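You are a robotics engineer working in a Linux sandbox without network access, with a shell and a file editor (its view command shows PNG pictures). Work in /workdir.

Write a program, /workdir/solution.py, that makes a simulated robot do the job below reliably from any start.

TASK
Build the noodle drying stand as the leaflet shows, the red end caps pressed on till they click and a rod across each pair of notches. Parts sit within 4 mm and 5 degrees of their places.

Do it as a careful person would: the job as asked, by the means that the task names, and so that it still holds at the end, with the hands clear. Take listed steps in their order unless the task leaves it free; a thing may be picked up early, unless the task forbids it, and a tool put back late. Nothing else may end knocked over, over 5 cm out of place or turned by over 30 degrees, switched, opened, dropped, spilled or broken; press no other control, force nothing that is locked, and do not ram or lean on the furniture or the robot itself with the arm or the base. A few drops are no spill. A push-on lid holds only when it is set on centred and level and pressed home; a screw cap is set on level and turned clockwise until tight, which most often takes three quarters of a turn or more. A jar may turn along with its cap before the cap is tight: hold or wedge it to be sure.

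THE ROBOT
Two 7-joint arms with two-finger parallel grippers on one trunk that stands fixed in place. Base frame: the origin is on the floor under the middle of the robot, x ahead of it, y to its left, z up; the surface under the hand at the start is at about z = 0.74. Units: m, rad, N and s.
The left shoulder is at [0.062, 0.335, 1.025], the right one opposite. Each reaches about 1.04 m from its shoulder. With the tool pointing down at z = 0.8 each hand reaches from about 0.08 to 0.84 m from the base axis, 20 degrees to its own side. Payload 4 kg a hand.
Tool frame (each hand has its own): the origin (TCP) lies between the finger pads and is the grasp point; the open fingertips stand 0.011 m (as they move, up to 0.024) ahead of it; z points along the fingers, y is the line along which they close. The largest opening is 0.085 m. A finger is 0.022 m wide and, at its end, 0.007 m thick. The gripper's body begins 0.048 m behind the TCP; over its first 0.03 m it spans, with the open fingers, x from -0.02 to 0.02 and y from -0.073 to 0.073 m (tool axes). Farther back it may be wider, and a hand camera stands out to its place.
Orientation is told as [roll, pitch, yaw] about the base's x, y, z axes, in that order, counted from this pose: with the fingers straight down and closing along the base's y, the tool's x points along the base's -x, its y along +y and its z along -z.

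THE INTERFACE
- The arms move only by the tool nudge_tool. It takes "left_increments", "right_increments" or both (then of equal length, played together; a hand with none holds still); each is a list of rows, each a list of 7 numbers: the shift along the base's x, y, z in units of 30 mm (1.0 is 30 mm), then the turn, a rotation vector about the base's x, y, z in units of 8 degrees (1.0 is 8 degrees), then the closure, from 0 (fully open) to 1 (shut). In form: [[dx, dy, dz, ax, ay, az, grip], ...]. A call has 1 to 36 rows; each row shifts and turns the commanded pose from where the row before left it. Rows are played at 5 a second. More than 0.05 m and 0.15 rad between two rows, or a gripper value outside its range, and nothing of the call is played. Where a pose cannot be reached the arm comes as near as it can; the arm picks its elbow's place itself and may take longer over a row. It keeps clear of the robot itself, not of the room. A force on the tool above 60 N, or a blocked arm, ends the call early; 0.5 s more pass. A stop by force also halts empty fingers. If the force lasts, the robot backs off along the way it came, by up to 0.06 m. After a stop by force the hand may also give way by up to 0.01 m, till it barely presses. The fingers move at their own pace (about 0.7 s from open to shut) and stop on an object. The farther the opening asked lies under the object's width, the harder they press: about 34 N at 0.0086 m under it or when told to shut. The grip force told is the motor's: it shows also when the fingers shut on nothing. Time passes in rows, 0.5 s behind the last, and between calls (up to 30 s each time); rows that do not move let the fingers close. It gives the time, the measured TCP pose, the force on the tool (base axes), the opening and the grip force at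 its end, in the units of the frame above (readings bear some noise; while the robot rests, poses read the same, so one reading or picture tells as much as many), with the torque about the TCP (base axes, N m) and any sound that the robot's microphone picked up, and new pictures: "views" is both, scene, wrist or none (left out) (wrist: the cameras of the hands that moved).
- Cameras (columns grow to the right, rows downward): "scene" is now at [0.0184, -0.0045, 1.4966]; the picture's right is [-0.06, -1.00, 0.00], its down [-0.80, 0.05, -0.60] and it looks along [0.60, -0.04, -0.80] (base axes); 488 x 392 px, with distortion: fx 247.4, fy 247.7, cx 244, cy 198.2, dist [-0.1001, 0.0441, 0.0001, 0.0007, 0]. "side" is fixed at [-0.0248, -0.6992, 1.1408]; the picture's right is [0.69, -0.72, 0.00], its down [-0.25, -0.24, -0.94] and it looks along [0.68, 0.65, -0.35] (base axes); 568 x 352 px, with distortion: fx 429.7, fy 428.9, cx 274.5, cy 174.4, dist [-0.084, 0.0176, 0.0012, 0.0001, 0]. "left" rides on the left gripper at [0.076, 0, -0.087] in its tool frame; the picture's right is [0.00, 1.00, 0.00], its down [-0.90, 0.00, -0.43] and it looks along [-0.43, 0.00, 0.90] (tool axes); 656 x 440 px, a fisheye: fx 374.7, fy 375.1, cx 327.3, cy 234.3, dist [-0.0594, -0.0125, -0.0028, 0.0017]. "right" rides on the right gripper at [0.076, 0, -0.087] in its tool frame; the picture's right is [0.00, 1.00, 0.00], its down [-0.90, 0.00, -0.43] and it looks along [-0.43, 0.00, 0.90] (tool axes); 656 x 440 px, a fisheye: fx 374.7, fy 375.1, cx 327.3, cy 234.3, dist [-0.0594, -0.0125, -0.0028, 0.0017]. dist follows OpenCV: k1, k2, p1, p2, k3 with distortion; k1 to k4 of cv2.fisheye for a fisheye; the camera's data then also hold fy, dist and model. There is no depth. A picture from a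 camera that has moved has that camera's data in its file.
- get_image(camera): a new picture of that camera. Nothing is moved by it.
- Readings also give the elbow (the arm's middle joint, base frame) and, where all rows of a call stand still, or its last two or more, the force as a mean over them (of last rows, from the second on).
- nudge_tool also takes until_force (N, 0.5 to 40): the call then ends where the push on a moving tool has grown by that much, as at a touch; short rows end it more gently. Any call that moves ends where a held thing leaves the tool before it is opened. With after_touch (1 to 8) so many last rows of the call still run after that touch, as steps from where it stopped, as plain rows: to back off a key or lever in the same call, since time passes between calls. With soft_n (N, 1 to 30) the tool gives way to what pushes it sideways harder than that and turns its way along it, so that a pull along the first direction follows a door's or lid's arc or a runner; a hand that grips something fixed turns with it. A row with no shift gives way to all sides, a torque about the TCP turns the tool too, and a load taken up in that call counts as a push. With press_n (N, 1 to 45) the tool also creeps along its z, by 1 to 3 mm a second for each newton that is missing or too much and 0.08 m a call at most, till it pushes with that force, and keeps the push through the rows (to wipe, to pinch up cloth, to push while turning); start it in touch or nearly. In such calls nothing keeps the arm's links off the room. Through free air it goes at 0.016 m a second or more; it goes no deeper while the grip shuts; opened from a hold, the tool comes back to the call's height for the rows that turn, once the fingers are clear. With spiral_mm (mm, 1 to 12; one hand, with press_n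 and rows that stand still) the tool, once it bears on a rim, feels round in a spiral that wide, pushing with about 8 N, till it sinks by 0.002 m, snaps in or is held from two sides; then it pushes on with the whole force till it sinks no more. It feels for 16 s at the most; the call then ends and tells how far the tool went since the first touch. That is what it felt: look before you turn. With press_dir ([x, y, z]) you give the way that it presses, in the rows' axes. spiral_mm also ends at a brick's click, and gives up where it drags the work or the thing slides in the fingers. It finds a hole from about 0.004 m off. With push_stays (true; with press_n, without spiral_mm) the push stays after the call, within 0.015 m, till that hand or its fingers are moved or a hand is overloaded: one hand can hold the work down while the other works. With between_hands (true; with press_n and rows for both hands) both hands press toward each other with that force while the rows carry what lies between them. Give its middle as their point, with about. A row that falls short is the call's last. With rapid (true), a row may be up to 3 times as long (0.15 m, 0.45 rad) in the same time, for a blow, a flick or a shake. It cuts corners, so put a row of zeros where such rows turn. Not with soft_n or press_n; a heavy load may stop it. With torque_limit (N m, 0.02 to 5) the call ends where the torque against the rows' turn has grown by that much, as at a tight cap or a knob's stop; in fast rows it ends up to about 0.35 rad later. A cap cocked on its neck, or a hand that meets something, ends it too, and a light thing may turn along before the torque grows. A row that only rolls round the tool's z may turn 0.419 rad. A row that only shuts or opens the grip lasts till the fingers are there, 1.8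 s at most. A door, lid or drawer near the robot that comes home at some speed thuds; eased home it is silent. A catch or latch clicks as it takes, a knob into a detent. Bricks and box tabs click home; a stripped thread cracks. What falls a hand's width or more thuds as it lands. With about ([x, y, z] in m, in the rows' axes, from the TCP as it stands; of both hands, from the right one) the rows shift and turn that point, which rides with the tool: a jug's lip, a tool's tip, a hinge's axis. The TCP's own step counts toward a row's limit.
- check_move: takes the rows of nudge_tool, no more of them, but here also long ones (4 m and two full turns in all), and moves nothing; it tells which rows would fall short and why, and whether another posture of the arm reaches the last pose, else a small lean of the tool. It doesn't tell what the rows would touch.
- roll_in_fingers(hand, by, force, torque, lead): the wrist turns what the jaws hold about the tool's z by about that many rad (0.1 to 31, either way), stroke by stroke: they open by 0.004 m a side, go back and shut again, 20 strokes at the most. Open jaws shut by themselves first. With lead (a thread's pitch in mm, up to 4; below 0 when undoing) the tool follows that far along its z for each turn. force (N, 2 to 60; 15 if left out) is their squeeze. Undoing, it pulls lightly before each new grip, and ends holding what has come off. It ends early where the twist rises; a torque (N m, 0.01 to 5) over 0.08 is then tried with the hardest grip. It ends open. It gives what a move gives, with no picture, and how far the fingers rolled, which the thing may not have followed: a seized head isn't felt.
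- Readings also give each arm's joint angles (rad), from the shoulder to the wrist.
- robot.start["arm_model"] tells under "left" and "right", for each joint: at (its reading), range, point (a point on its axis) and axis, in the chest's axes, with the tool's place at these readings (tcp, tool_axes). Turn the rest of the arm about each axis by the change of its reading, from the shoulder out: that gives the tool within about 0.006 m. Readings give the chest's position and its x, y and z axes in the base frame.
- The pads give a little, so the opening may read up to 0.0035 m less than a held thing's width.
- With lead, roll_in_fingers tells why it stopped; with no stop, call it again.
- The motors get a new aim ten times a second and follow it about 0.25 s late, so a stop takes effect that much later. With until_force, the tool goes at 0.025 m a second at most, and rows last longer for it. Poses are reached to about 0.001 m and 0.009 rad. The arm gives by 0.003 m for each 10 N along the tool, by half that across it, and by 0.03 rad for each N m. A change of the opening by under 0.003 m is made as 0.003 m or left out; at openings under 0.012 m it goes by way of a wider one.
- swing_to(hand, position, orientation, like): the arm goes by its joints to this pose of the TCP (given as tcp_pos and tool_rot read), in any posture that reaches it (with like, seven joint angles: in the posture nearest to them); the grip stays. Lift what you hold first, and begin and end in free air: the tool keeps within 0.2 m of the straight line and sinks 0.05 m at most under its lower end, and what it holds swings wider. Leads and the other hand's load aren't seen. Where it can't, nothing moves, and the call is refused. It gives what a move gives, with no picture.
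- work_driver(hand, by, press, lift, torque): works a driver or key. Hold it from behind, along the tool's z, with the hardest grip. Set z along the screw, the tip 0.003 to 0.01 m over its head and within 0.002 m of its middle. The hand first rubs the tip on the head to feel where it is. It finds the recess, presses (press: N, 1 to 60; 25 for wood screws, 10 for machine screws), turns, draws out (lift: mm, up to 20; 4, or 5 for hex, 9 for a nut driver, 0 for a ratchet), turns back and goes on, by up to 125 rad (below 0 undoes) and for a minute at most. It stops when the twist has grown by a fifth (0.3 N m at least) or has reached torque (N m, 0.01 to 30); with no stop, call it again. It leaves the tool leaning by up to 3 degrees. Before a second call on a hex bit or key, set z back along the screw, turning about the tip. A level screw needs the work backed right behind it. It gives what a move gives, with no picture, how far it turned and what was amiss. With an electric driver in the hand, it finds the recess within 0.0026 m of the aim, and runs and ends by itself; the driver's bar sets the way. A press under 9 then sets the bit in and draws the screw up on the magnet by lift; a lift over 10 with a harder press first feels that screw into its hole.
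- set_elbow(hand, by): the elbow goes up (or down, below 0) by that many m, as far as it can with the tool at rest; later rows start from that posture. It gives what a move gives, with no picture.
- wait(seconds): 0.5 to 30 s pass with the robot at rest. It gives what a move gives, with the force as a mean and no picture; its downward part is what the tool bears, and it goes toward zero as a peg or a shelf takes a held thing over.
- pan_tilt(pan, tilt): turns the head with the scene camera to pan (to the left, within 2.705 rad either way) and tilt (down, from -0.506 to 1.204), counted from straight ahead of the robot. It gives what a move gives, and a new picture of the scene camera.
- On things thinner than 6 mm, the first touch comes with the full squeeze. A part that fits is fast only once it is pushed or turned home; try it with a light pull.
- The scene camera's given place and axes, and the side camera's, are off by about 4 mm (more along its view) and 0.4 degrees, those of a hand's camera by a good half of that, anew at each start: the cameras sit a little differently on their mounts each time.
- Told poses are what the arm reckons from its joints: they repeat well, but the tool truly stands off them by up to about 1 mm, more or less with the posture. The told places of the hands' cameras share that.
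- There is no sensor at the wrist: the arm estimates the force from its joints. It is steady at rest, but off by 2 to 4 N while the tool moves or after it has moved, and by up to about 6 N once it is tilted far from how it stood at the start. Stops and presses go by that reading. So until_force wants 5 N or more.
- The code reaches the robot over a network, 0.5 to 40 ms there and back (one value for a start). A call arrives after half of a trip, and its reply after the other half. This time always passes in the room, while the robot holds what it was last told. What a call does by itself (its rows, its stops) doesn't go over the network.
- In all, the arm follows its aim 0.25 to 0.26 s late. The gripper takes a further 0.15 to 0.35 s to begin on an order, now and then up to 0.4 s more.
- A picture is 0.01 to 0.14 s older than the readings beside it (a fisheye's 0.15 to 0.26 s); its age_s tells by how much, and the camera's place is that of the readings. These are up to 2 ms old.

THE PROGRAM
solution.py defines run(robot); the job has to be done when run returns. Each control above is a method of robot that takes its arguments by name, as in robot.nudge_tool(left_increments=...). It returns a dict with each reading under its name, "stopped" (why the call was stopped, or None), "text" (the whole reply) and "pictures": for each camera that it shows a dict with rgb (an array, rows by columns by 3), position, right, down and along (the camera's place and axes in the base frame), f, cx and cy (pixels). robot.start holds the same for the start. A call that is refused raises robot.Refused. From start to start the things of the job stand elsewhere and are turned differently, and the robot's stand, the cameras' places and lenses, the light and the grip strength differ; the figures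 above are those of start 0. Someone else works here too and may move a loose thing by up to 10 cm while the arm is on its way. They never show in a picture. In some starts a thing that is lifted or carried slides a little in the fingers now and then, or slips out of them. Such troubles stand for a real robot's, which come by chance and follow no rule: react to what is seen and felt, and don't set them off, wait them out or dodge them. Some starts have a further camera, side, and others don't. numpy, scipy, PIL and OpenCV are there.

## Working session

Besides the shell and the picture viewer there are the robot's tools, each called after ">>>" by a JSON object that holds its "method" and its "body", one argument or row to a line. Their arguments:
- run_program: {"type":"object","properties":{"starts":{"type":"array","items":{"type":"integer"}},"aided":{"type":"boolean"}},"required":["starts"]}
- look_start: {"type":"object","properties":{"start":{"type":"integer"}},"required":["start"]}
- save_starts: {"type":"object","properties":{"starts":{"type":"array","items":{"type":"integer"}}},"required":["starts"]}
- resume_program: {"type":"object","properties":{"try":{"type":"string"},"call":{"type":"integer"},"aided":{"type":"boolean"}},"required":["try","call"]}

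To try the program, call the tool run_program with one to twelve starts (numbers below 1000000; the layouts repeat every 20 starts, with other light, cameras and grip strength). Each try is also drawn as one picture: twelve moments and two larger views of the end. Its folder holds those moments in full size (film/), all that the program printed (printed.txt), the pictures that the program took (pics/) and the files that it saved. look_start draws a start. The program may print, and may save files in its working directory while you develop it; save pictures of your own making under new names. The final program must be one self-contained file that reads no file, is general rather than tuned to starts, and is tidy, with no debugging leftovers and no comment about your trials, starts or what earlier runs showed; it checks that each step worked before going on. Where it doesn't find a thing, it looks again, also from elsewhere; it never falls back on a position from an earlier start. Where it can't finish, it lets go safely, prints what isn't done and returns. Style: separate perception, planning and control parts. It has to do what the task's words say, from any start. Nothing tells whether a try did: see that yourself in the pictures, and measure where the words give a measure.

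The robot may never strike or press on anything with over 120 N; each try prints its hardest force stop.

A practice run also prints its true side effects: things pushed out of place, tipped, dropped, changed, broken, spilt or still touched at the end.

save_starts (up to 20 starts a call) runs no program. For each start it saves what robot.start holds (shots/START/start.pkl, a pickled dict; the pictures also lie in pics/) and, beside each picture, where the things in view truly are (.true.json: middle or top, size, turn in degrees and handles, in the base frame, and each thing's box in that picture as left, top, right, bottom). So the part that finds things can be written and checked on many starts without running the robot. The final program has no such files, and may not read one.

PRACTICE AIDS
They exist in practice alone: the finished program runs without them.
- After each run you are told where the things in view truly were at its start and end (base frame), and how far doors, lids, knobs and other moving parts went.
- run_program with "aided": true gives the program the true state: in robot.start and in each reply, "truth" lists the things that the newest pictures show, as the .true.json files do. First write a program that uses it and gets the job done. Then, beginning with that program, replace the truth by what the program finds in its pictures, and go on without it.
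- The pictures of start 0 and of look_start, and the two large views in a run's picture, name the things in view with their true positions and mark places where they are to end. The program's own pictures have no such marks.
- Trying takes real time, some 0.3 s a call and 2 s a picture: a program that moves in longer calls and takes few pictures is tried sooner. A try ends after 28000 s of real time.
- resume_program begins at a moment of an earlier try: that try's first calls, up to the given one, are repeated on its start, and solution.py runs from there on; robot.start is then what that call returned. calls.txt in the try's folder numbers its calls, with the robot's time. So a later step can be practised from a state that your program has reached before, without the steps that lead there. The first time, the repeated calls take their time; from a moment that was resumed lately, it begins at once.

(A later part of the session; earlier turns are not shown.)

```bash
cd /workdir; cat src/3_planning.py
```

```text
# =============================================================================
# Planning: reach, clearance, grasps, releases, routes and viewpoints
# =============================================================================
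# Options are weighed by a cost without unit: 1 is a slight drawback, 5 a last resort.

OPENING = {kind: width + 0.013 for kind, width in THICKNESS.items()}       # of the fingers around a part
FLOOR_GAP = 0.0017          # between a fingertip and what the part lies on
LEAST_GAP, EASY_GAP, TRAVEL_GAP = 0.001, 0.012, 0.018
HOVER = 0.012               # between a held part and its seat's mouth, for the last look
STANDOFF = 0.05             # between the open hand and its grasp, for the last look
ROW_STRIDE = (0.045, 0.13)
JOINT_COMFORT = np.array([0.4, 0.3, 0.4, 0.5, 0.4, 0.25, 0.4])      # wanted distance from a joint's limit
MEETING_PLACE = np.array([0.46, 0, 1.08])       # where one hand passes a part to the other
LOWEST_VIEW, OVER_THE_STAND, HIGHEST_ROUTE = 0.975, 0.99, 1.2

# How far a part sinks from its first touch to its seat.
SINKING = {"post": HOLE_DEPTH, "rail": PIN_LENGTH, "cap": PIN_LENGTH - RAIL_HEIGHT, "rod": NOTCH_DEPTH}

# Grasps: places along the part (a rod's towards the camera), and how far the fingertips reach past them.
GRASP_PLACES = {
    "post": (0.043, 0.015, -0.015, -0.045, -0.078),
    "rail": (0.0, 0.036, -0.036, 0.072, -0.072, 0.108, -0.108),
    "cap": (0.0,),
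    "rod": (0.012, 0.022, 0.032, -0.025, 0.088, -0.088, 0.06, -0.06),
}
GRASP_DEPTHS = {"post": (0.0135, 0.005), "rail": (0.006,), "cap": (0.007, 0.003), "rod": (0.008, 0.005)}
GRASP_TILTS = (0.0, 0.25, -0.25, 0.5, -0.5, 0.8, -0.8, 1.1, -1.1)
GRASP_ROLLS = (0.0, 0.25, -0.25, 0.5, -0.5)
STRADDLE = {"post": 0.008, "rail": 0.0, "cap": 0.011, "rod": 0.006}      # openings for dragging a part
SPINS = np.arange(24) * np.pi / 12


def sweep(start, goal, laps=0, stride=ROW_STRIDE):
    """The poses on the straight way to the goal, turning about the vertical by so many more laps."""
    (lean, yaw), (goal_lean, goal_yaw) = lean_and_yaw(start.R), lean_and_yaw(goal.R)
    shift, leaning, swing = goal.p - start.p, goal_lean - lean, wrap(goal_yaw - yaw) + 2 * np.pi * laps
    count = int(max(np.linalg.norm(shift) / stride[0], (np.linalg.norm(leaning) + abs(swing)) / stride[1])) + 1
    return [Pose(start.p + t * shift, tool_axes(lean + t * leaning, yaw + t * swing))
            for t in np.arange(1, count + 1) / count]


def pose_error(pose, goal):
    return np.r_[goal.p - pose.p, turn_vector(goal.R @ pose.R.T)]


def pose_gaps(pose, goal):
    """The distance and the angle between two poses."""
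    return np.linalg.norm(pose_error(pose, goal).reshape(2, 3), axis=1)


class Chain:
    """An arm's joints, to foresee how it will follow a way."""

    def __init__(self, start, hand):
        model = start["arm_model"][hand]
        chest = Pose(start["chest position"], Rotation.from_matrix(np.transpose(start["chest axes"])).as_matrix())
        self.rest, self.limits = np.array(model["at"]), np.array(model["range"])
        self.points, self.axes = chest.map(model["point"]), unit(np.array(model["axis"])) @ chest.R.T
        self.tool = chest @ Pose(model["tcp"], Rotation.from_matrix(np.transpose(model["tool_axes"])).as_matrix())

    def forward(self, joints):
        """The tool's pose and its Jacobian."""
        place, axes, points, hinges = np.zeros(3), np.eye(3), [], []
        for point, hinge, R in zip(self.points, self.axes, turn(self.axes * (joints - self.rest)[:, None])):
            points.append(place + axes @ point)
            hinges.append(axes @ hinge)
            axes = axes @ R
            place = points[-1] - axes @ point
        tool = Pose(place, axes) @ self.tool
        return tool, np.hstack([np.cross(hinges, tool.p - points), hinges]).T

    def follow(self, joints, poses):
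        """The strain of following the poses with the least motion of the joints, and the joints at the end."""
        worst = 0.0
        for pose in poses + 3 * poses[-1:]:
            tool, jacobian = self.forward(joints)
            error = pose_error(tool, pose)
            joints = joints + jacobian.T @ np.linalg.solve(jacobian @ jacobian.T + 2e-4 * np.eye(6), error)
            spare = np.minimum(joints - self.limits[:, 0], self.limits[:, 1] - joints)
            if spare[[3, 5, 6]].min() < -0.1:
                return np.inf, joints
            worst = max(worst, 3 * (np.maximum(1 - spare / JOINT_COMFORT, 0) ** 2).sum())
        return (worst if np.abs(error).max() < 0.002 and spare[[3, 5, 6]].min() > 0.03 else np.inf), joints


class Posture:
    """An arm with its tool's pose and its joint angles, as it is or as it will be."""

    def __init__(self, chain, tool, joints):
        self.chain, self.tool, self.joints = chain, tool, np.array(joints)

    def reach(self, goal):
        """The strain of going to the goal the better way round, the laps for that, and the posture there."""
        swing = wrap(lean_and_yaw(goal.R)[1] - lean_and_yaw(self.tool.R)[1])
        best = np.inf, 0, self
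        for laps in (0, -1 if swing > 0 else 1):
            detour = 0.06 * abs(swing + 2 * np.pi * laps)
            if detour < best[0]:
                strain, joints = self.chain.follow(self.joints, sweep(self.tool, goal, laps, (0.08, 0.3)))
                if strain + detour < best[0]:
                    best = strain + detour, laps, Posture(self.chain, goal, joints)
        return best


class Space:
    """What a hand and its load have to keep clear of: the table, known bodies and clutter.

    The hand may come as close to the base's top as to the table.
    """

    def __init__(self, bodies, table=-np.inf, clutter=np.zeros((0, 3))):
        self.table, self.clutter = table, cKDTree(clutter)
        self.pieces, self.bounds = [], []
        for piece in (piece for body in bodies for piece in body.pieces()):
            self.pieces.append(piece.solids())
            corners = [s.pose.p + sign * np.abs(s.pose.R) @ s.half for s in piece.solids() for sign in (1, -1)]
            low, high = np.min(corners, axis=0) - 0.03, np.max(corners, axis=0) + 0.03
            if piece.kind == "base":
                high[2] = piece.pose.p[2] + BASE_SIZE[2] / 2 + LEAST_GAP
            self.bounds.append((low, high))

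    def gaps(self, points, margins=0.0):
        """The points' least distance from each body that is near them."""
        margins = np.broadcast_to(margins, len(points))
        lowest, highest = points.min(0), points.max(0)
        gaps = [np.inf]
        for solids, (low, high) in zip(self.pieces, self.bounds):
            if (low < highest).all() and (high > lowest).all():
                near = ((points > low) & (points < high)).all(1)
                if near.any():
                    gaps.append(min((solid.distance(points[near]) - margins[near]).min() for solid in solids))
        return np.array(gaps)

    def clutter_gap(self, points):
        low = points[points[:, 2] < self.table + CLUTTER_HEIGHT + 0.03]
        return self.clutter.query(low, distance_upper_bound=0.03)[0].min(initial=np.inf)

    def crowding(self, tool, shifts, opening):
        """The cost of having the hand at this pose and at these shifts from it."""
        points, margins = hand_points(millimetres(opening))
        points = tool.map(points)
        if points[:, 2].min() < self.table + LEAST_GAP or self.gaps(points, margins).min() < LEAST_GAP:
            return np.inf
        points = np.vstack([points] + [points + shift for shift in shifts])
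        gaps = self.gaps(points, np.tile(margins, len(shifts) + 1))
        if gaps.min() < LEAST_GAP:
            return np.inf
        tightness = np.maximum(1 - np.r_[gaps, self.clutter_gap(points)] / EASY_GAP, 0)
        return (3 * tightness ** 2 + 6 * tightness ** 8).sum()

    def lets_pass(self, tool, opening, load):
        """Whether the hand and its load (a body in the tool's frame, or None) can travel through this pose."""
        points, margins = hand_points(millimetres(opening))
        if load:
            carried = load.pose.map(part_points(load.kind))
            points, margins = np.vstack([points, carried]), np.r_[margins, np.zeros(len(carried))]
        points = tool.map(points)
        height = points[:, 2].min() - max(self.table, NOMINAL_TABLE + BASE_SIZE[2])
        return min(height, self.clutter_gap(points), self.gaps(points, margins).min()) > TRAVEL_GAP


def route(posture, goal, space, opening, load):
    """The way to the goal: up to the lowest height at which it is free, across, and down."""
    start, laps = posture.tool, posture.reach(goal)[1]
    for rise in np.arange(0, HIGHEST_ROUTE - min(start.p[2], goal.p[2]), 0.015):
        height = min(start.p[2], goal.p[2]) + rise
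        first, last = (pose.shifted(max(height - pose.p[2], 0) * UP) for pose in (start, goal))
        across = sweep(first, last, laps)
        if all(space.lets_pass(pose, opening, load) for pose in [last, first] + across[:-1]):
            break
    else:
        return None
    pause = [first] if height > start.p[2] else []
    return sweep(start, first) + pause + across + (sweep(last, last) + sweep(last, goal)) * int(height > goal.p[2])


class Stop:
    """A pose for the tool, the shift by which it backs out of there, and what choosing it costs."""

    def __init__(self, tool, cost=0.0, way_out=None):
        self.tool = tool
        self.way_out = STANDOFF * along_pads(tool.R[:, 1]) if way_out is None else way_out
        self.cost = cost + 2 * np.arccos(np.clip(-tool.axis[2], -1, 1)) ** 2

    @property
    def entry(self):
        return self.tool.shifted(self.way_out)

    @property
    def overhead(self):
        """The entry, raised to where a load passes over the stand."""
        return self.entry.shifted(max(OVER_THE_STAND - self.entry.p[2], 0) * UP)

    def shifts(self):
        """Shifts from the stop along the way out, and on upward."""
        count = int(np.ceil(np.linalg.norm(self.way_out) / 0.026))
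        out = np.outer(np.arange(1, count + 1) / count, self.way_out)
        return np.vstack([out, self.way_out + np.outer((0.04, 0.09, 0.15), UP)])


def along_pads(closing):
    """The steepest direction in the plane of the pads."""
    return unit(UP - closing * closing[2])


def easiest(posture, stops, space, opening, bound=np.inf, onward=None):
    """The cost of the stop that is cheapest with crowding and strain, and that stop (None: none under bound).

    onward(stop, posture there, bound) tells the cost of what has to follow.
    """
    best = None
    for stop in sorted(stops, key=lambda stop: stop.cost):
        cost = stop.cost
        if cost >= bound:
            break
        cost += space.crowding(stop.tool, stop.shifts(), opening)
        if cost >= bound:
            continue
        strain, _, there = posture.reach(stop.tool)
        cost += strain
        if cost < bound:
            cost += 0.5 * there.reach(stop.overhead)[0] + (onward(stop, there, bound - cost) if onward else 0)
        if cost < bound:
            bound, best = cost, stop
    return (bound if best else np.inf), best


def round_closing_lines(part):
    axis = part.pose.axis
    if is_upright(part):
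        return [unit(np.cross(axis, heading(spin))) for spin in SPINS[::2]]
    return [turn(roll * axis) @ unit(np.cross(axis, s * UP)) for s in (1, -1) for roll in GRASP_ROLLS]


def closing_lines(part):
    """The directions along which the fingers may close on a part."""
    if part.kind == "rail":
        return [s * line for line in part.pose.R.T[:2] if abs(line[2]) < 0.75 for s in (1, -1)]
    return round_closing_lines(part)


def grasp_axes(closing, tilt):
    """The tool's axes with the fingers as steep as they can be on that line, then tilted about it."""
    ahead = turn(tilt * closing) @ -along_pads(closing)
    return np.column_stack([np.cross(closing, ahead), closing, ahead])


def fingertips(opening, reach):
    """The corners of the fingertips in the tool's frame."""
    return np.array([(x, s * y, reach) for x in both(FINGER_WIDTH) for s in (1, -1)
                     for y in (opening / 2, opening / 2 + 0.007)])


def grasps(part, floor):
    """Every grasp of a part that keeps the fingertips over the floor and has enough of it between the pads."""
    kind, axis = part.kind, part.pose.axis
    tip = fingertip(THICKNESS[kind])
    tips = fingertips(OPENING[kind], tip)
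    for closing, tilt in itertools.product(closing_lines(part), GRASP_TILTS):
        axes, up = grasp_axes(closing, tilt), along_pads(closing)
        ahead = axes[:, 2]
        across = np.cross(closing, axis)
        across = across if across @ ahead > 0 else -across
        for (i, place), (j, depth) in itertools.product(enumerate(GRASP_PLACES[kind]), enumerate(GRASP_DEPTHS[kind])):
            point = part.pose.p + axis * (place * np.sign(axes[:, 0] @ axis) if kind == "rod" else place)
            tool = Pose(point - (tip - depth) * ahead, axes)
            tool = tool.shifted(up * max(floor + FLOOR_GAP - tool.map(tips)[:, 2].min(), 0) / up[2])
            bite = ((tool.map(tips) - point) @ across).max()
            if bite > 0.0035:
                cost = 0.4 * (i + j + (tilt != 0)) + max(1 - bite / 0.007, 0)
                yield Stop(tool, cost)
                if abs(tilt) > 0.4:
                    yield Stop(tool, cost + 1, -0.15 * ahead)


def in_hand(part, tool):
    """The part in the tool's frame, as the closing pads leave it: in the middle and square to them."""
    pose = tool.inverse() @ part.pose
    axis = unit(pose.axis * (1, 0, 1))
    x = np.cross(Y, axis)
    if part.kind == "rail":
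        x = max((x, -x, Y, -Y), key=lambda way: way @ pose.R[:, 0])
    return Body(part.kind, Pose(pose.p * (1, 0, 1), axes_along(axis, x)))


def alike(part, present=None):
    """The poses in which a part is as good as in its own; a round one's spins count from its present pose."""
    flips = (0, np.pi) if part.kind in ("rail", "rod") else (0,)
    if part.kind == "rail":
        return [part.pose.spun(flip * X) for flip in flips]
    x = (present or part.pose).R[:, 0]
    ways = [Pose(part.pose.p, axes_along(part.pose.spun(flip * X).axis, x)) for flip in flips]
    return [way.spun(spin * UP) for way in ways for spin in SPINS]


def releases(goals, load, tool=None):
    """The stops at which the load is at one of the (cost, pose) goals; turning from the tool's pose costs."""
    stops = []
    for cost, pose in goals:
        there = pose @ load.pose.inverse()
        if there.axis[2] < 0.1 and abs(there.R[2, 1]) < 0.9:
            stops.append(Stop(there, cost + (min(3 * pose_gaps(tool, there)[1], 1) if tool else 0)))
    return stops


def first_lift(part):
    """How far a part has to rise to be free of a hole or a pin."""
    return (0.008 + SINKING[part.kind] * (part.kind == "post" and is_upright(part) or part.pose.p[2] > 0.87)) * UP


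def plan_release(posture, load, goals, space, bound=np.inf, staying=False):
    """The cost and the stop of the easiest way to hold the load at one of the goals."""
    stops = releases(goals, load, posture.tool if staying else None)
    return easiest(posture, stops, space, OPENING[load.kind], bound)


def plan_fetch(posture, part, space, floor, shunned, bound, carry):
    """The cost and the stop of the best grasp of a part. carry(posture, load, bound) tells the cost of the rest."""
    opening, itself = OPENING[part.kind], Space([part])
    points = part.pose.map(part_points(part.kind)) + first_lift(part)

    def onward(stop, there, bound):
        hand, margins = hand_points(millimetres(opening))
        way = [*np.outer(np.linspace(0, 1, 8), stop.way_out), *stop.way_out + np.outer(np.arange(10), 0.018 * UP)]
        if (itself.gaps(stop.tool.map(hand), margins).min() < 0.002
                or space.gaps(np.vstack([points + shift for shift in way])).min() < -0.0025):
            return np.inf
        return carry(there, in_hand(part, stop.tool), bound)

    stops = list(grasps(part, floor))
    for stop in stops:
        stop.cost += 2 * sum((pose_gaps(stop.tool, pose) < (0.02, 0.2)).all() for pose in shunned)
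    return easiest(posture, stops, space, opening, bound, onward)


class Handover:
    """Ways to pass a part of a kind to a hand (taker: its posture) that is to bring it to one of the goals."""

    def __init__(self, kind, taker, goals, space):
        self.taker, self.space, self.opening = taker, space, OPENING[kind]
        self.grasps = []            # (cost, the taker's pose in the part's frame)
        part = Body(kind, SEATS[kind][0])
        for stop in grasps(part, -np.inf):
            if stop.cost < 1.5 and abs(stop.tool.R[:, 1] @ part.pose.R[:, 1]) > 0.999:
                cost = stop.cost + plan_release(taker, in_hand(part, stop.tool), goals, space, 4)[0]
                spins = () if cost == np.inf else (0,) if kind == "rail" else SPINS[::3]
                self.grasps += [(cost, part.pose.spun(spin * UP).inverse() @ stop.tool) for spin in spins]
        self.grasps.sort(key=lambda grasp: grasp[0])

    def options(self, load):
        """(cost, pose in the giver's frame) of the first few grasps that the giver's hold leaves room for."""
        held = Space([Body("hand", Pose()), load])
        tools = ((cost, load.pose @ grasp) for cost, grasp in self.grasps)
        costed = ((cost + held.crowding(tool, np.outer((-0.03, -0.06), tool.axis), self.opening), tool)
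                  for cost, tool in tools if tool.axis[2] < 0.6)
        return list(itertools.islice((option for option in costed if option[0] < np.inf), 12))

    def cost(self, load):
        return min((cost for cost, _ in self.options(load)), default=np.inf)

    def plan(self, giver, side, load):
        """The stop at which the giver, on that side, holds its load out, and the stop at which it is taken."""
        answers = {}
        for (cost, grasp), forward, dip, roll in itertools.product(
                self.options(load), (0, 0.4, 0.8), (0, 0.4, 0.8), SPINS[::2]):
            ahead = np.cos(dip) * heading(side * (forward - np.pi / 2)) - np.sin(dip) * UP
            axes = axes_along(ahead) @ turn(roll * UP)
            tool = Pose(MEETING_PLACE - axes @ load.pose.p, axes)
            take = tool @ grasp
            if (take.axis * (1, side, -1) > (-0.4, -0.1, -0.1)).all():
                answer = Stop(take, cost, -2 * STANDOFF * take.axis)
                answers[Stop(tool, answer.cost, -1.5 * STANDOFF * ahead)] = answer

        def onward(offer, *_):
            answer, held = answers[offer], Space([Body("hand", offer.tool), load.at(offer.tool @ load.pose)])
            if not self.space.lets_pass(offer.tool, self.opening, load):
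                return np.inf
            return (self.taker.reach(answer.tool)[0] + self.space.crowding(answer.tool, answer.shifts(), self.opening)
                    + held.crowding(answer.entry, np.outer((0.03, 0.07, 0.12), UP), self.opening))

        offer = easiest(giver, answers, self.space, self.opening, np.inf, onward)[1]
        return offer, answers.get(offer)


def resting_places(part, space, area):
    """(cost, pose) of free places in the area near a part, at which it can be laid down to be grasped anew.

    A cap had best stand. A lying cap or post is grasped best with its top towards the nearer arm.
    """
    def free(points, gap):
        inside = (area.find_simplex(points[:, :2]) >= 0).all()
        return inside and min(space.gaps(points).min(), space.clutter_gap(points)) > gap

    kind = part.kind
    grid = Plan(part.pose.p, 0.5, 0.025).points(space.table + THICKNESS[kind] / 2).reshape(-1, 3)
    spots = [spot for spot in grid[np.argsort(np.linalg.norm(grid - part.pose.p, axis=1))] if free(spot[None], 0.029)]
    standing, lying = {"cap": (0, 5), "post": (6, 2)}.get(kind, (np.inf, 0))
    ways = [(standing, axes_along(UP, heading(spin))) for spin in SPINS[::3] if standing < np.inf]
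    for spin, roll in itertools.product(SPINS[::3], (0,) if kind == "rail" else (0, np.pi)):
        facing = heading(spin) @ heading(np.sign(part.pose.p[1]) * 2.1)
        ways.append((lying - min(lying, 2) * facing, axes_along(heading(spin)) @ turn(roll * UP)))
    goals = []
    for cost, R in ways:
        poses = (Pose((*spot[:2], space.table - (part_points(kind) @ R[2]).min()), R) for spot in spots)
        roomy = (pose for pose in poses if free(pose.map(part_points(kind)), 0.018))
        goals += [(cost + 250 * drop, pose.shifted(drop * UP))
                  for pose in itertools.islice(roomy, 0, 13, 6) for drop in (0, 0.002, 0.004)]
    return goals


def straddles(part):
    """Stops at which the fingertips, nearly shut, bear on top of a part."""
    tips = fingertips(STRADDLE[part.kind], fingertip(0))
    lying = not is_upright(part)
    lines = [(0, line) for line in round_closing_lines(part)] + [(2, s * part.pose.axis) for s in (1, -1) if lying]
    stops = []
    for (cost, closing), tilt in itertools.product(lines, GRASP_TILTS):
        axes, up = grasp_axes(closing, tilt), along_pads(closing)
        heights = tips @ axes.T @ up
        bearing = axes @ tips[heights < heights.min() + 0.002].mean(0)
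        for place in (0, 0.2, -0.2, 0.35, -0.35) if lying else (0,):
            top = part.pose.map(place * LENGTH[part.kind] * UP) + 0.45 * THICKNESS[part.kind] * up
            for way_out in (0.04 * up, 0.01 * up - 0.15 * axes[:, 2])[:1 + (abs(tilt) > 0.4)]:
                stops.append(Stop(Pose(top - bearing, axes), cost + 5 * abs(place), way_out))
    return stops


def ways_to_room(part, space, floor, area):
    """The level shifts after which a part is clearly easier to grasp than it is, the best first."""
    points, opening = part.pose.map(part_points(part.kind)), OPENING[part.kind]
    stops = sorted(grasps(part, floor), key=lambda stop: stop.cost)

    def awkwardness(shift, bound):
        for stop in itertools.takewhile(lambda stop: stop.cost < bound, stops):
            bound = min(bound, stop.cost + space.crowding(stop.tool.shifted(shift), stop.shifts(), opening))
        return bound

    ways, bound = [], min(awkwardness(0 * UP, 8) - 1, 3)
    for spin, distance in itertools.product(SPINS, (0.03, 0.055, 0.08, 0.11)):
        shift = distance * heading(spin)
        swept = np.vstack([points + t * shift for t in np.linspace(0.1, 1, 10)])
        if (space.gaps(swept).min() > -0.0015 and space.clutter_gap(swept) > 0.5 * min(space.clutter_gap(points), 0.008)
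                and (area.find_simplex(points[:, :2] + shift[:2]) >= 0).mean() > 0.6):
            cost = awkwardness(shift, bound)
            if cost < bound:
                ways.append((cost + 10 * distance, shift))
    return [shift for _, shift in sorted(ways, key=lambda way: way[0])]


def viewpoints(target, lean, yaw, distance):
    """Stops from which the hand's camera sees the target, near to a wanted lean and yaw."""
    aim = CAMERA_PLACE + distance * CAMERA_AIM
    stops = []
    for dx, dy, swing in itertools.product(np.linspace(-0.6, 0.6, 9), np.linspace(-0.6, 0.6, 9), (0, 0.5, -0.5)):
        axes = tool_axes(np.array([lean[0] + dx, lean[1] + dy, 0]), yaw + swing)
        tool = Pose(target - axes @ aim, axes)
        stops.append(Stop(tool.shifted(tool.axis * max(LOWEST_VIEW - tool.p[2], 0) / tool.axis[2]), 0, 0.001 * UP))
        stops[-1].cost = 5 * (dx * dx + dy * dy) + abs(swing)
    return stops
```

```bash
cd /workdir; cat src/1_geometry.py
```

```text
"""Build the noodle drying stand: posts, rails, clicked caps, rods.

The file has five parts: geometry, perception, planning, control and the job.
Units are m, rad and N; poses are in the robot's base frame unless told otherwise.
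"""
import functools
import itertools

import cv2
import numpy as np
from scipy.spatial import Delaunay, cKDTree
from scipy.spatial.transform import Rotation

# =============================================================================
# Geometry: poses, solids and the shapes of the kit and of the hand
# =============================================================================

X, Y, UP = np.eye(3)
FINGERS_DOWN = np.diag([-1.0, 1.0, -1.0])
SIDE = {"left": 1, "right": -1}
FULL_OPENING = 0.085
NOMINAL_TABLE = 0.74
RACK_TOP = NOMINAL_TABLE + 0.032    # a standing post is hidden up to here by its rack or by the base

BASE_SIZE = np.array([0.160, 0.284, 0.030])
HOLE_X, HOLE_Y, HOLE_RADIUS, HOLE_DEPTH = 0.060, 0.122, 0.0082, 0.025
POST_LENGTH, POST_RADIUS = 0.183, 0.008
PIN_LENGTH, PIN_RADIUS, PIN_TIP_RADIUS = 0.033, 0.005, 0.0025
RAIL_LENGTH, RAIL_WIDTH, RAIL_HEIGHT = 0.276, 0.022, 0.020
NOTCHES = np.arange(-2.5, 3) * 0.036
NOTCH_WIDTH, NOTCH_DEPTH = 0.014, 0.008
CAP_LENGTH, CAP_RADIUS, CAP_ROUNDING = 0.022, 0.011, 0.005
ROD_LENGTH, ROD_RADIUS = 0.190, 0.006
LEAFLET_WIDTH, LEAFLET_HEIGHT, LEAFLET_LEAN = 0.420, 0.297, 0.436


def unit(v):
    return v / (np.linalg.norm(v, axis=-1, keepdims=True) + 1e-12)


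def turn(vector):
    """The rotation matrix of a rotation vector."""
    return Rotation.from_rotvec(vector).as_matrix()


def turn_vector(matrix):
    return Rotation.from_matrix(matrix).as_rotvec()


def wrap(angle):
    return (angle + np.pi) % (2 * np.pi) - np.pi


def heading(angle):
    return np.array([np.cos(angle), np.sin(angle), 0.0])


def axes_along(z, x=UP):
    """Axes with the given z, and with x as near to the given x as it can be."""
    z = unit(np.asarray(z, float))
    y = np.cross(z, x)
    y = unit(y if np.linalg.norm(y) > 1e-6 else np.cross(z, X))
    return np.column_stack([np.cross(y, z), y, z])


def tool_axes(lean, yaw):
    """Fingers down, turned about the vertical by yaw, then leant by a level rotation vector."""
    return turn(lean) @ turn(yaw * UP) @ FINGERS_DOWN


def lean_and_yaw(axes):
    """The inverse of tool_axes."""
    hinge = np.cross(-UP, axes[:, 2])
    lean = unit(hinge) * np.arctan2(np.linalg.norm(hinge), -axes[2, 2])
    level = turn(-lean) @ axes @ FINGERS_DOWN
    return lean, np.arctan2(level[1, 0], level[0, 0])


class Pose:
    """A place p and axes R (as columns)."""

    def __init__(self, p=(0, 0, 0), R=np.eye(3)):
        self.p, self.R = np.array(p, float), np.array(R, float)

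    def __matmul__(self, other):
        return Pose(self.map(other.p), self.R @ other.R)

    @property
    def axis(self):
        return self.R[:, 2]

    def inverse(self):
        return Pose(-self.p @ self.R, self.R.T)

    def map(self, points):
        return np.asarray(points) @ self.R.T + self.p

    def unmap(self, points):
        return (np.asarray(points) - self.p) @ self.R

    def shifted(self, vector):
        return Pose(self.p + vector, self.R)

    def spun(self, vector):
        """Turned about its own axes."""
        return Pose(self.p, self.R @ turn(vector))


class Solid:
    """A box, or a cylinder along its z, given by its half sizes."""

    def __init__(self, pose, half, is_round=False):
        self.pose, self.half, self.is_round = pose, np.array(half, float), is_round

    def placed(self, pose):
        return Solid(pose @ self.pose, self.half, self.is_round)

    def distance(self, points):
        """Signed distance from each point to the surface."""
        q = self.pose.unmap(points)
        if self.is_round:
            parts = [np.hypot(q[:, 0], q[:, 1]) - self.half[0], np.abs(q[:, 2]) - self.half[2]]
        else:
            parts = [np.abs(q[:, i]) - self.half[i] for i in range(3)]
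        outside = np.sqrt(sum(np.maximum(d, 0) ** 2 for d in parts))
        return outside + np.minimum(functools.reduce(np.maximum, parts), 0)

    def hides(self, eye, points, margin=0.0):
        """Whether the solid, grown by margin, lies between the eye and each point."""
        start = self.pose.unmap(eye)
        ray = self.pose.unmap(points) - start + 1e-12
        half = self.half + margin
        low, high = (-half - start) / ray, (half - start) / ray
        enter, leave = np.minimum(low, high), np.maximum(low, high)
        if self.is_round:
            a, b = ray[:, 0] ** 2 + ray[:, 1] ** 2, ray[:, :2] @ start[:2]
            root = np.sqrt(np.maximum(b * b - a * (start[:2] @ start[:2] - half[0] ** 2), 0))
            enter[:, 0], leave[:, 0] = (-b - root) / a, (-b + root) / a
        return np.maximum(enter.max(1), 0) < np.minimum(leave.min(1), 1)

    def skin(self, step):
        """Points on the surface, about step apart."""
        ticks = [np.linspace(-h, h, int(np.ceil(2 * h / step)) + 1) for h in self.half]
        grid = np.stack(np.meshgrid(*ticks, indexing="ij"), -1).reshape(-1, 3)
        grid = grid[(np.abs(grid) > self.half - 1e-9).any(1)]
        if self.is_round:
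            radial = grid[:, :2]
            grid[:, :2] = unit(radial) * np.abs(radial).max(1, keepdims=True)
        return self.pose.map(grid)


def box(xs, ys, zs):
    bounds = np.sort([xs, ys, zs], axis=1)
    return Solid(Pose(bounds.mean(1)), np.diff(bounds)[:, 0] / 2)


def cylinder(radius, z0, z1):
    return Solid(Pose((0, 0, (z0 + z1) / 2)), (radius, radius, (z1 - z0) / 2), True)


def both(size):
    return -size / 2, size / 2


def rail_teeth():
    """The stretches along a rail that are not cut by a notch."""
    cuts = np.add.outer(NOTCHES, both(NOTCH_WIDTH)).ravel()
    return np.r_[-RAIL_LENGTH / 2, cuts, RAIL_LENGTH / 2].reshape(-1, 2)


SHOULDER = POST_LENGTH / 2 - PIN_LENGTH
NOTCH_FLOOR = RAIL_HEIGHT / 2 - NOTCH_DEPTH

# A part's z runs along its length, towards a post's pin and a cap's closed end.
# A rail's notches open towards its x. The leaflet stands on its origin and leans to its x.
SOLIDS = {
    "base": [box(*map(both, BASE_SIZE))],
    "post": [cylinder(POST_RADIUS, -POST_LENGTH / 2, SHOULDER),
             cylinder(PIN_RADIUS, SHOULDER, POST_LENGTH / 2)],
    "rail": [box((-RAIL_HEIGHT / 2, NOTCH_FLOOR), both(RAIL_WIDTH), both(RAIL_LENGTH))]
    + [box(both(RAIL_HEIGHT), both(RAIL_WIDTH), tooth) for tooth in rail_teeth()],
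    "cap": [cylinder(CAP_RADIUS, *both(CAP_LENGTH))],
    "rod": [cylinder(ROD_RADIUS, *both(ROD_LENGTH))],
    "leaflet": [box((0, 0.003), both(LEAFLET_WIDTH), (0, LEAFLET_HEIGHT))
                .placed(Pose(R=turn(LEAFLET_LEAN * Y)))],
}
THICKNESS = {"post": 2 * POST_RADIUS, "rail": RAIL_WIDTH, "cap": 2 * CAP_RADIUS, "rod": 2 * ROD_RADIUS}
LENGTH = {"post": POST_LENGTH, "rail": RAIL_LENGTH, "cap": CAP_LENGTH, "rod": ROD_LENGTH}


def seats():
    """Where each part belongs, in the base's own frame, in the leaflet's order."""
    foot = BASE_SIZE[2] / 2 - HOLE_DEPTH
    rail = foot + POST_LENGTH - PIN_LENGTH + RAIL_HEIGHT / 2
    corners = [(x, y) for y in (HOLE_Y, -HOLE_Y) for x in (HOLE_X, -HOLE_X)]
    return {
        "post": [Pose((x, y, foot + POST_LENGTH / 2)) for x, y in corners],
        "rail": [Pose((x, 0, rail), axes_along(Y)) for x in (HOLE_X, -HOLE_X)],
        "cap": [Pose((x, y, rail + (RAIL_HEIGHT + CAP_LENGTH) / 2)) for x, y in corners],
        "rod": [Pose((0, y, rail + NOTCH_FLOOR + ROD_RADIUS), axes_along(X)) for y in NOTCHES],
    }


SEATS = seats()
ORDER = [(kind, number) for kind in SEATS for number in range(len(SEATS[kind]))]


class Body:
    """A thing of a known kind at a pose. A base also has the seats, (kind, number), that are filled."""

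    def __init__(self, kind, pose, filled=()):
        self.kind, self.pose, self.filled = kind, pose, tuple(filled)

    def at(self, pose):
        return Body(self.kind, pose, self.filled)

    def without(self, seat):
        return Body(self.kind, self.pose, [other for other in self.filled if other != seat])

    def including(self, seat):
        return Body(self.kind, self.pose, self.without(seat).filled + (seat,))

    def seated(self, seat):
        """The part that belongs in a seat of this base."""
        return Body(seat[0], self.pose @ SEATS[seat[0]][seat[1]])

    def pieces(self):
        return [Body(self.kind, self.pose)] + [self.seated(seat) for seat in self.filled]

    def solids(self):
        return [solid.placed(piece.pose) for piece in self.pieces() for solid in SOLIDS[piece.kind]]

    def distance(self, points):
        return np.min([solid.distance(points) for solid in self.solids()], axis=0)


def solids_of(bodies):
    return [solid for body in bodies for solid in body.solids()]


# The hand in its tool frame, as (solid, spacing of its test points).
HAND_BODY = [
    (box(both(0.060), both(0.084), (-0.100, -0.046)), 0.010),
    (cylinder(0.040, -0.250, -0.100), 0.016),
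    (cylinder(0.050, -0.360, -0.250), 0.024),
    (box((0.030, 0.097), both(0.040), (-0.115, -0.082)), 0.010),
    (box((0.030, 0.075), both(0.094), (-0.170, -0.115)), 0.014),
    (box((-0.060, -0.030), both(0.030), (-0.118, -0.082)), 0.012),
]
FINGER_WIDTH = 0.022
CAMERA_PLACE, CAMERA_AIM = np.array([0.076, 0, -0.087]), np.array([-0.34, 0, 0.94])


def fingertip(opening):
    """How far ahead of the TCP the fingers end."""
    return 0.024 - 0.013 * (opening / FULL_OPENING) ** 3


def finger_solids(opening_mm):
    gap, tip = opening_mm / 2000, fingertip(opening_mm / 1000)
    return [solid for s in (1, -1) for solid in (
        (box(both(FINGER_WIDTH), (s * gap, s * (gap + 0.007)), (tip - 0.006, tip)), 0.004),
        (box(both(FINGER_WIDTH), (s * gap, s * (gap + 0.013)), (tip - 0.036, tip - 0.006)), 0.005),
        (box(both(0.040), (s * gap, s * (gap + 0.032)), (tip - 0.054, tip - 0.036)), 0.007),
        (box(both(0.040), (s * max(gap, 0.014), s * (gap + 0.040)), (-0.050, tip - 0.054)), 0.008),
        (box(both(0.040), (s * 0.040, s * max(0.068, gap + 0.032)), (-0.095, -0.050)), 0.010),
    )]


SOLIDS["hand"] = [solid for solid, _ in HAND_BODY + finger_solids(30)]


@functools.lru_cache(None)
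def hand_points(opening_mm):
    """Points on the hand, and for each the margin that its spacing calls for."""
    skins = [(solid.skin(step), step) for solid, step in HAND_BODY + finger_solids(opening_mm)]
    margins = [np.full(len(skin), max(0.7 * step - 0.0035, 0)) for skin, step in skins]
    return np.vstack([skin for skin, _ in skins]), np.concatenate(margins)


@functools.lru_cache(None)
def part_points(kind):
    return np.vstack([solid.skin(0.008) for solid in SOLIDS[kind]])


def millimetres(width):
    return int(round(width * 1000))
```

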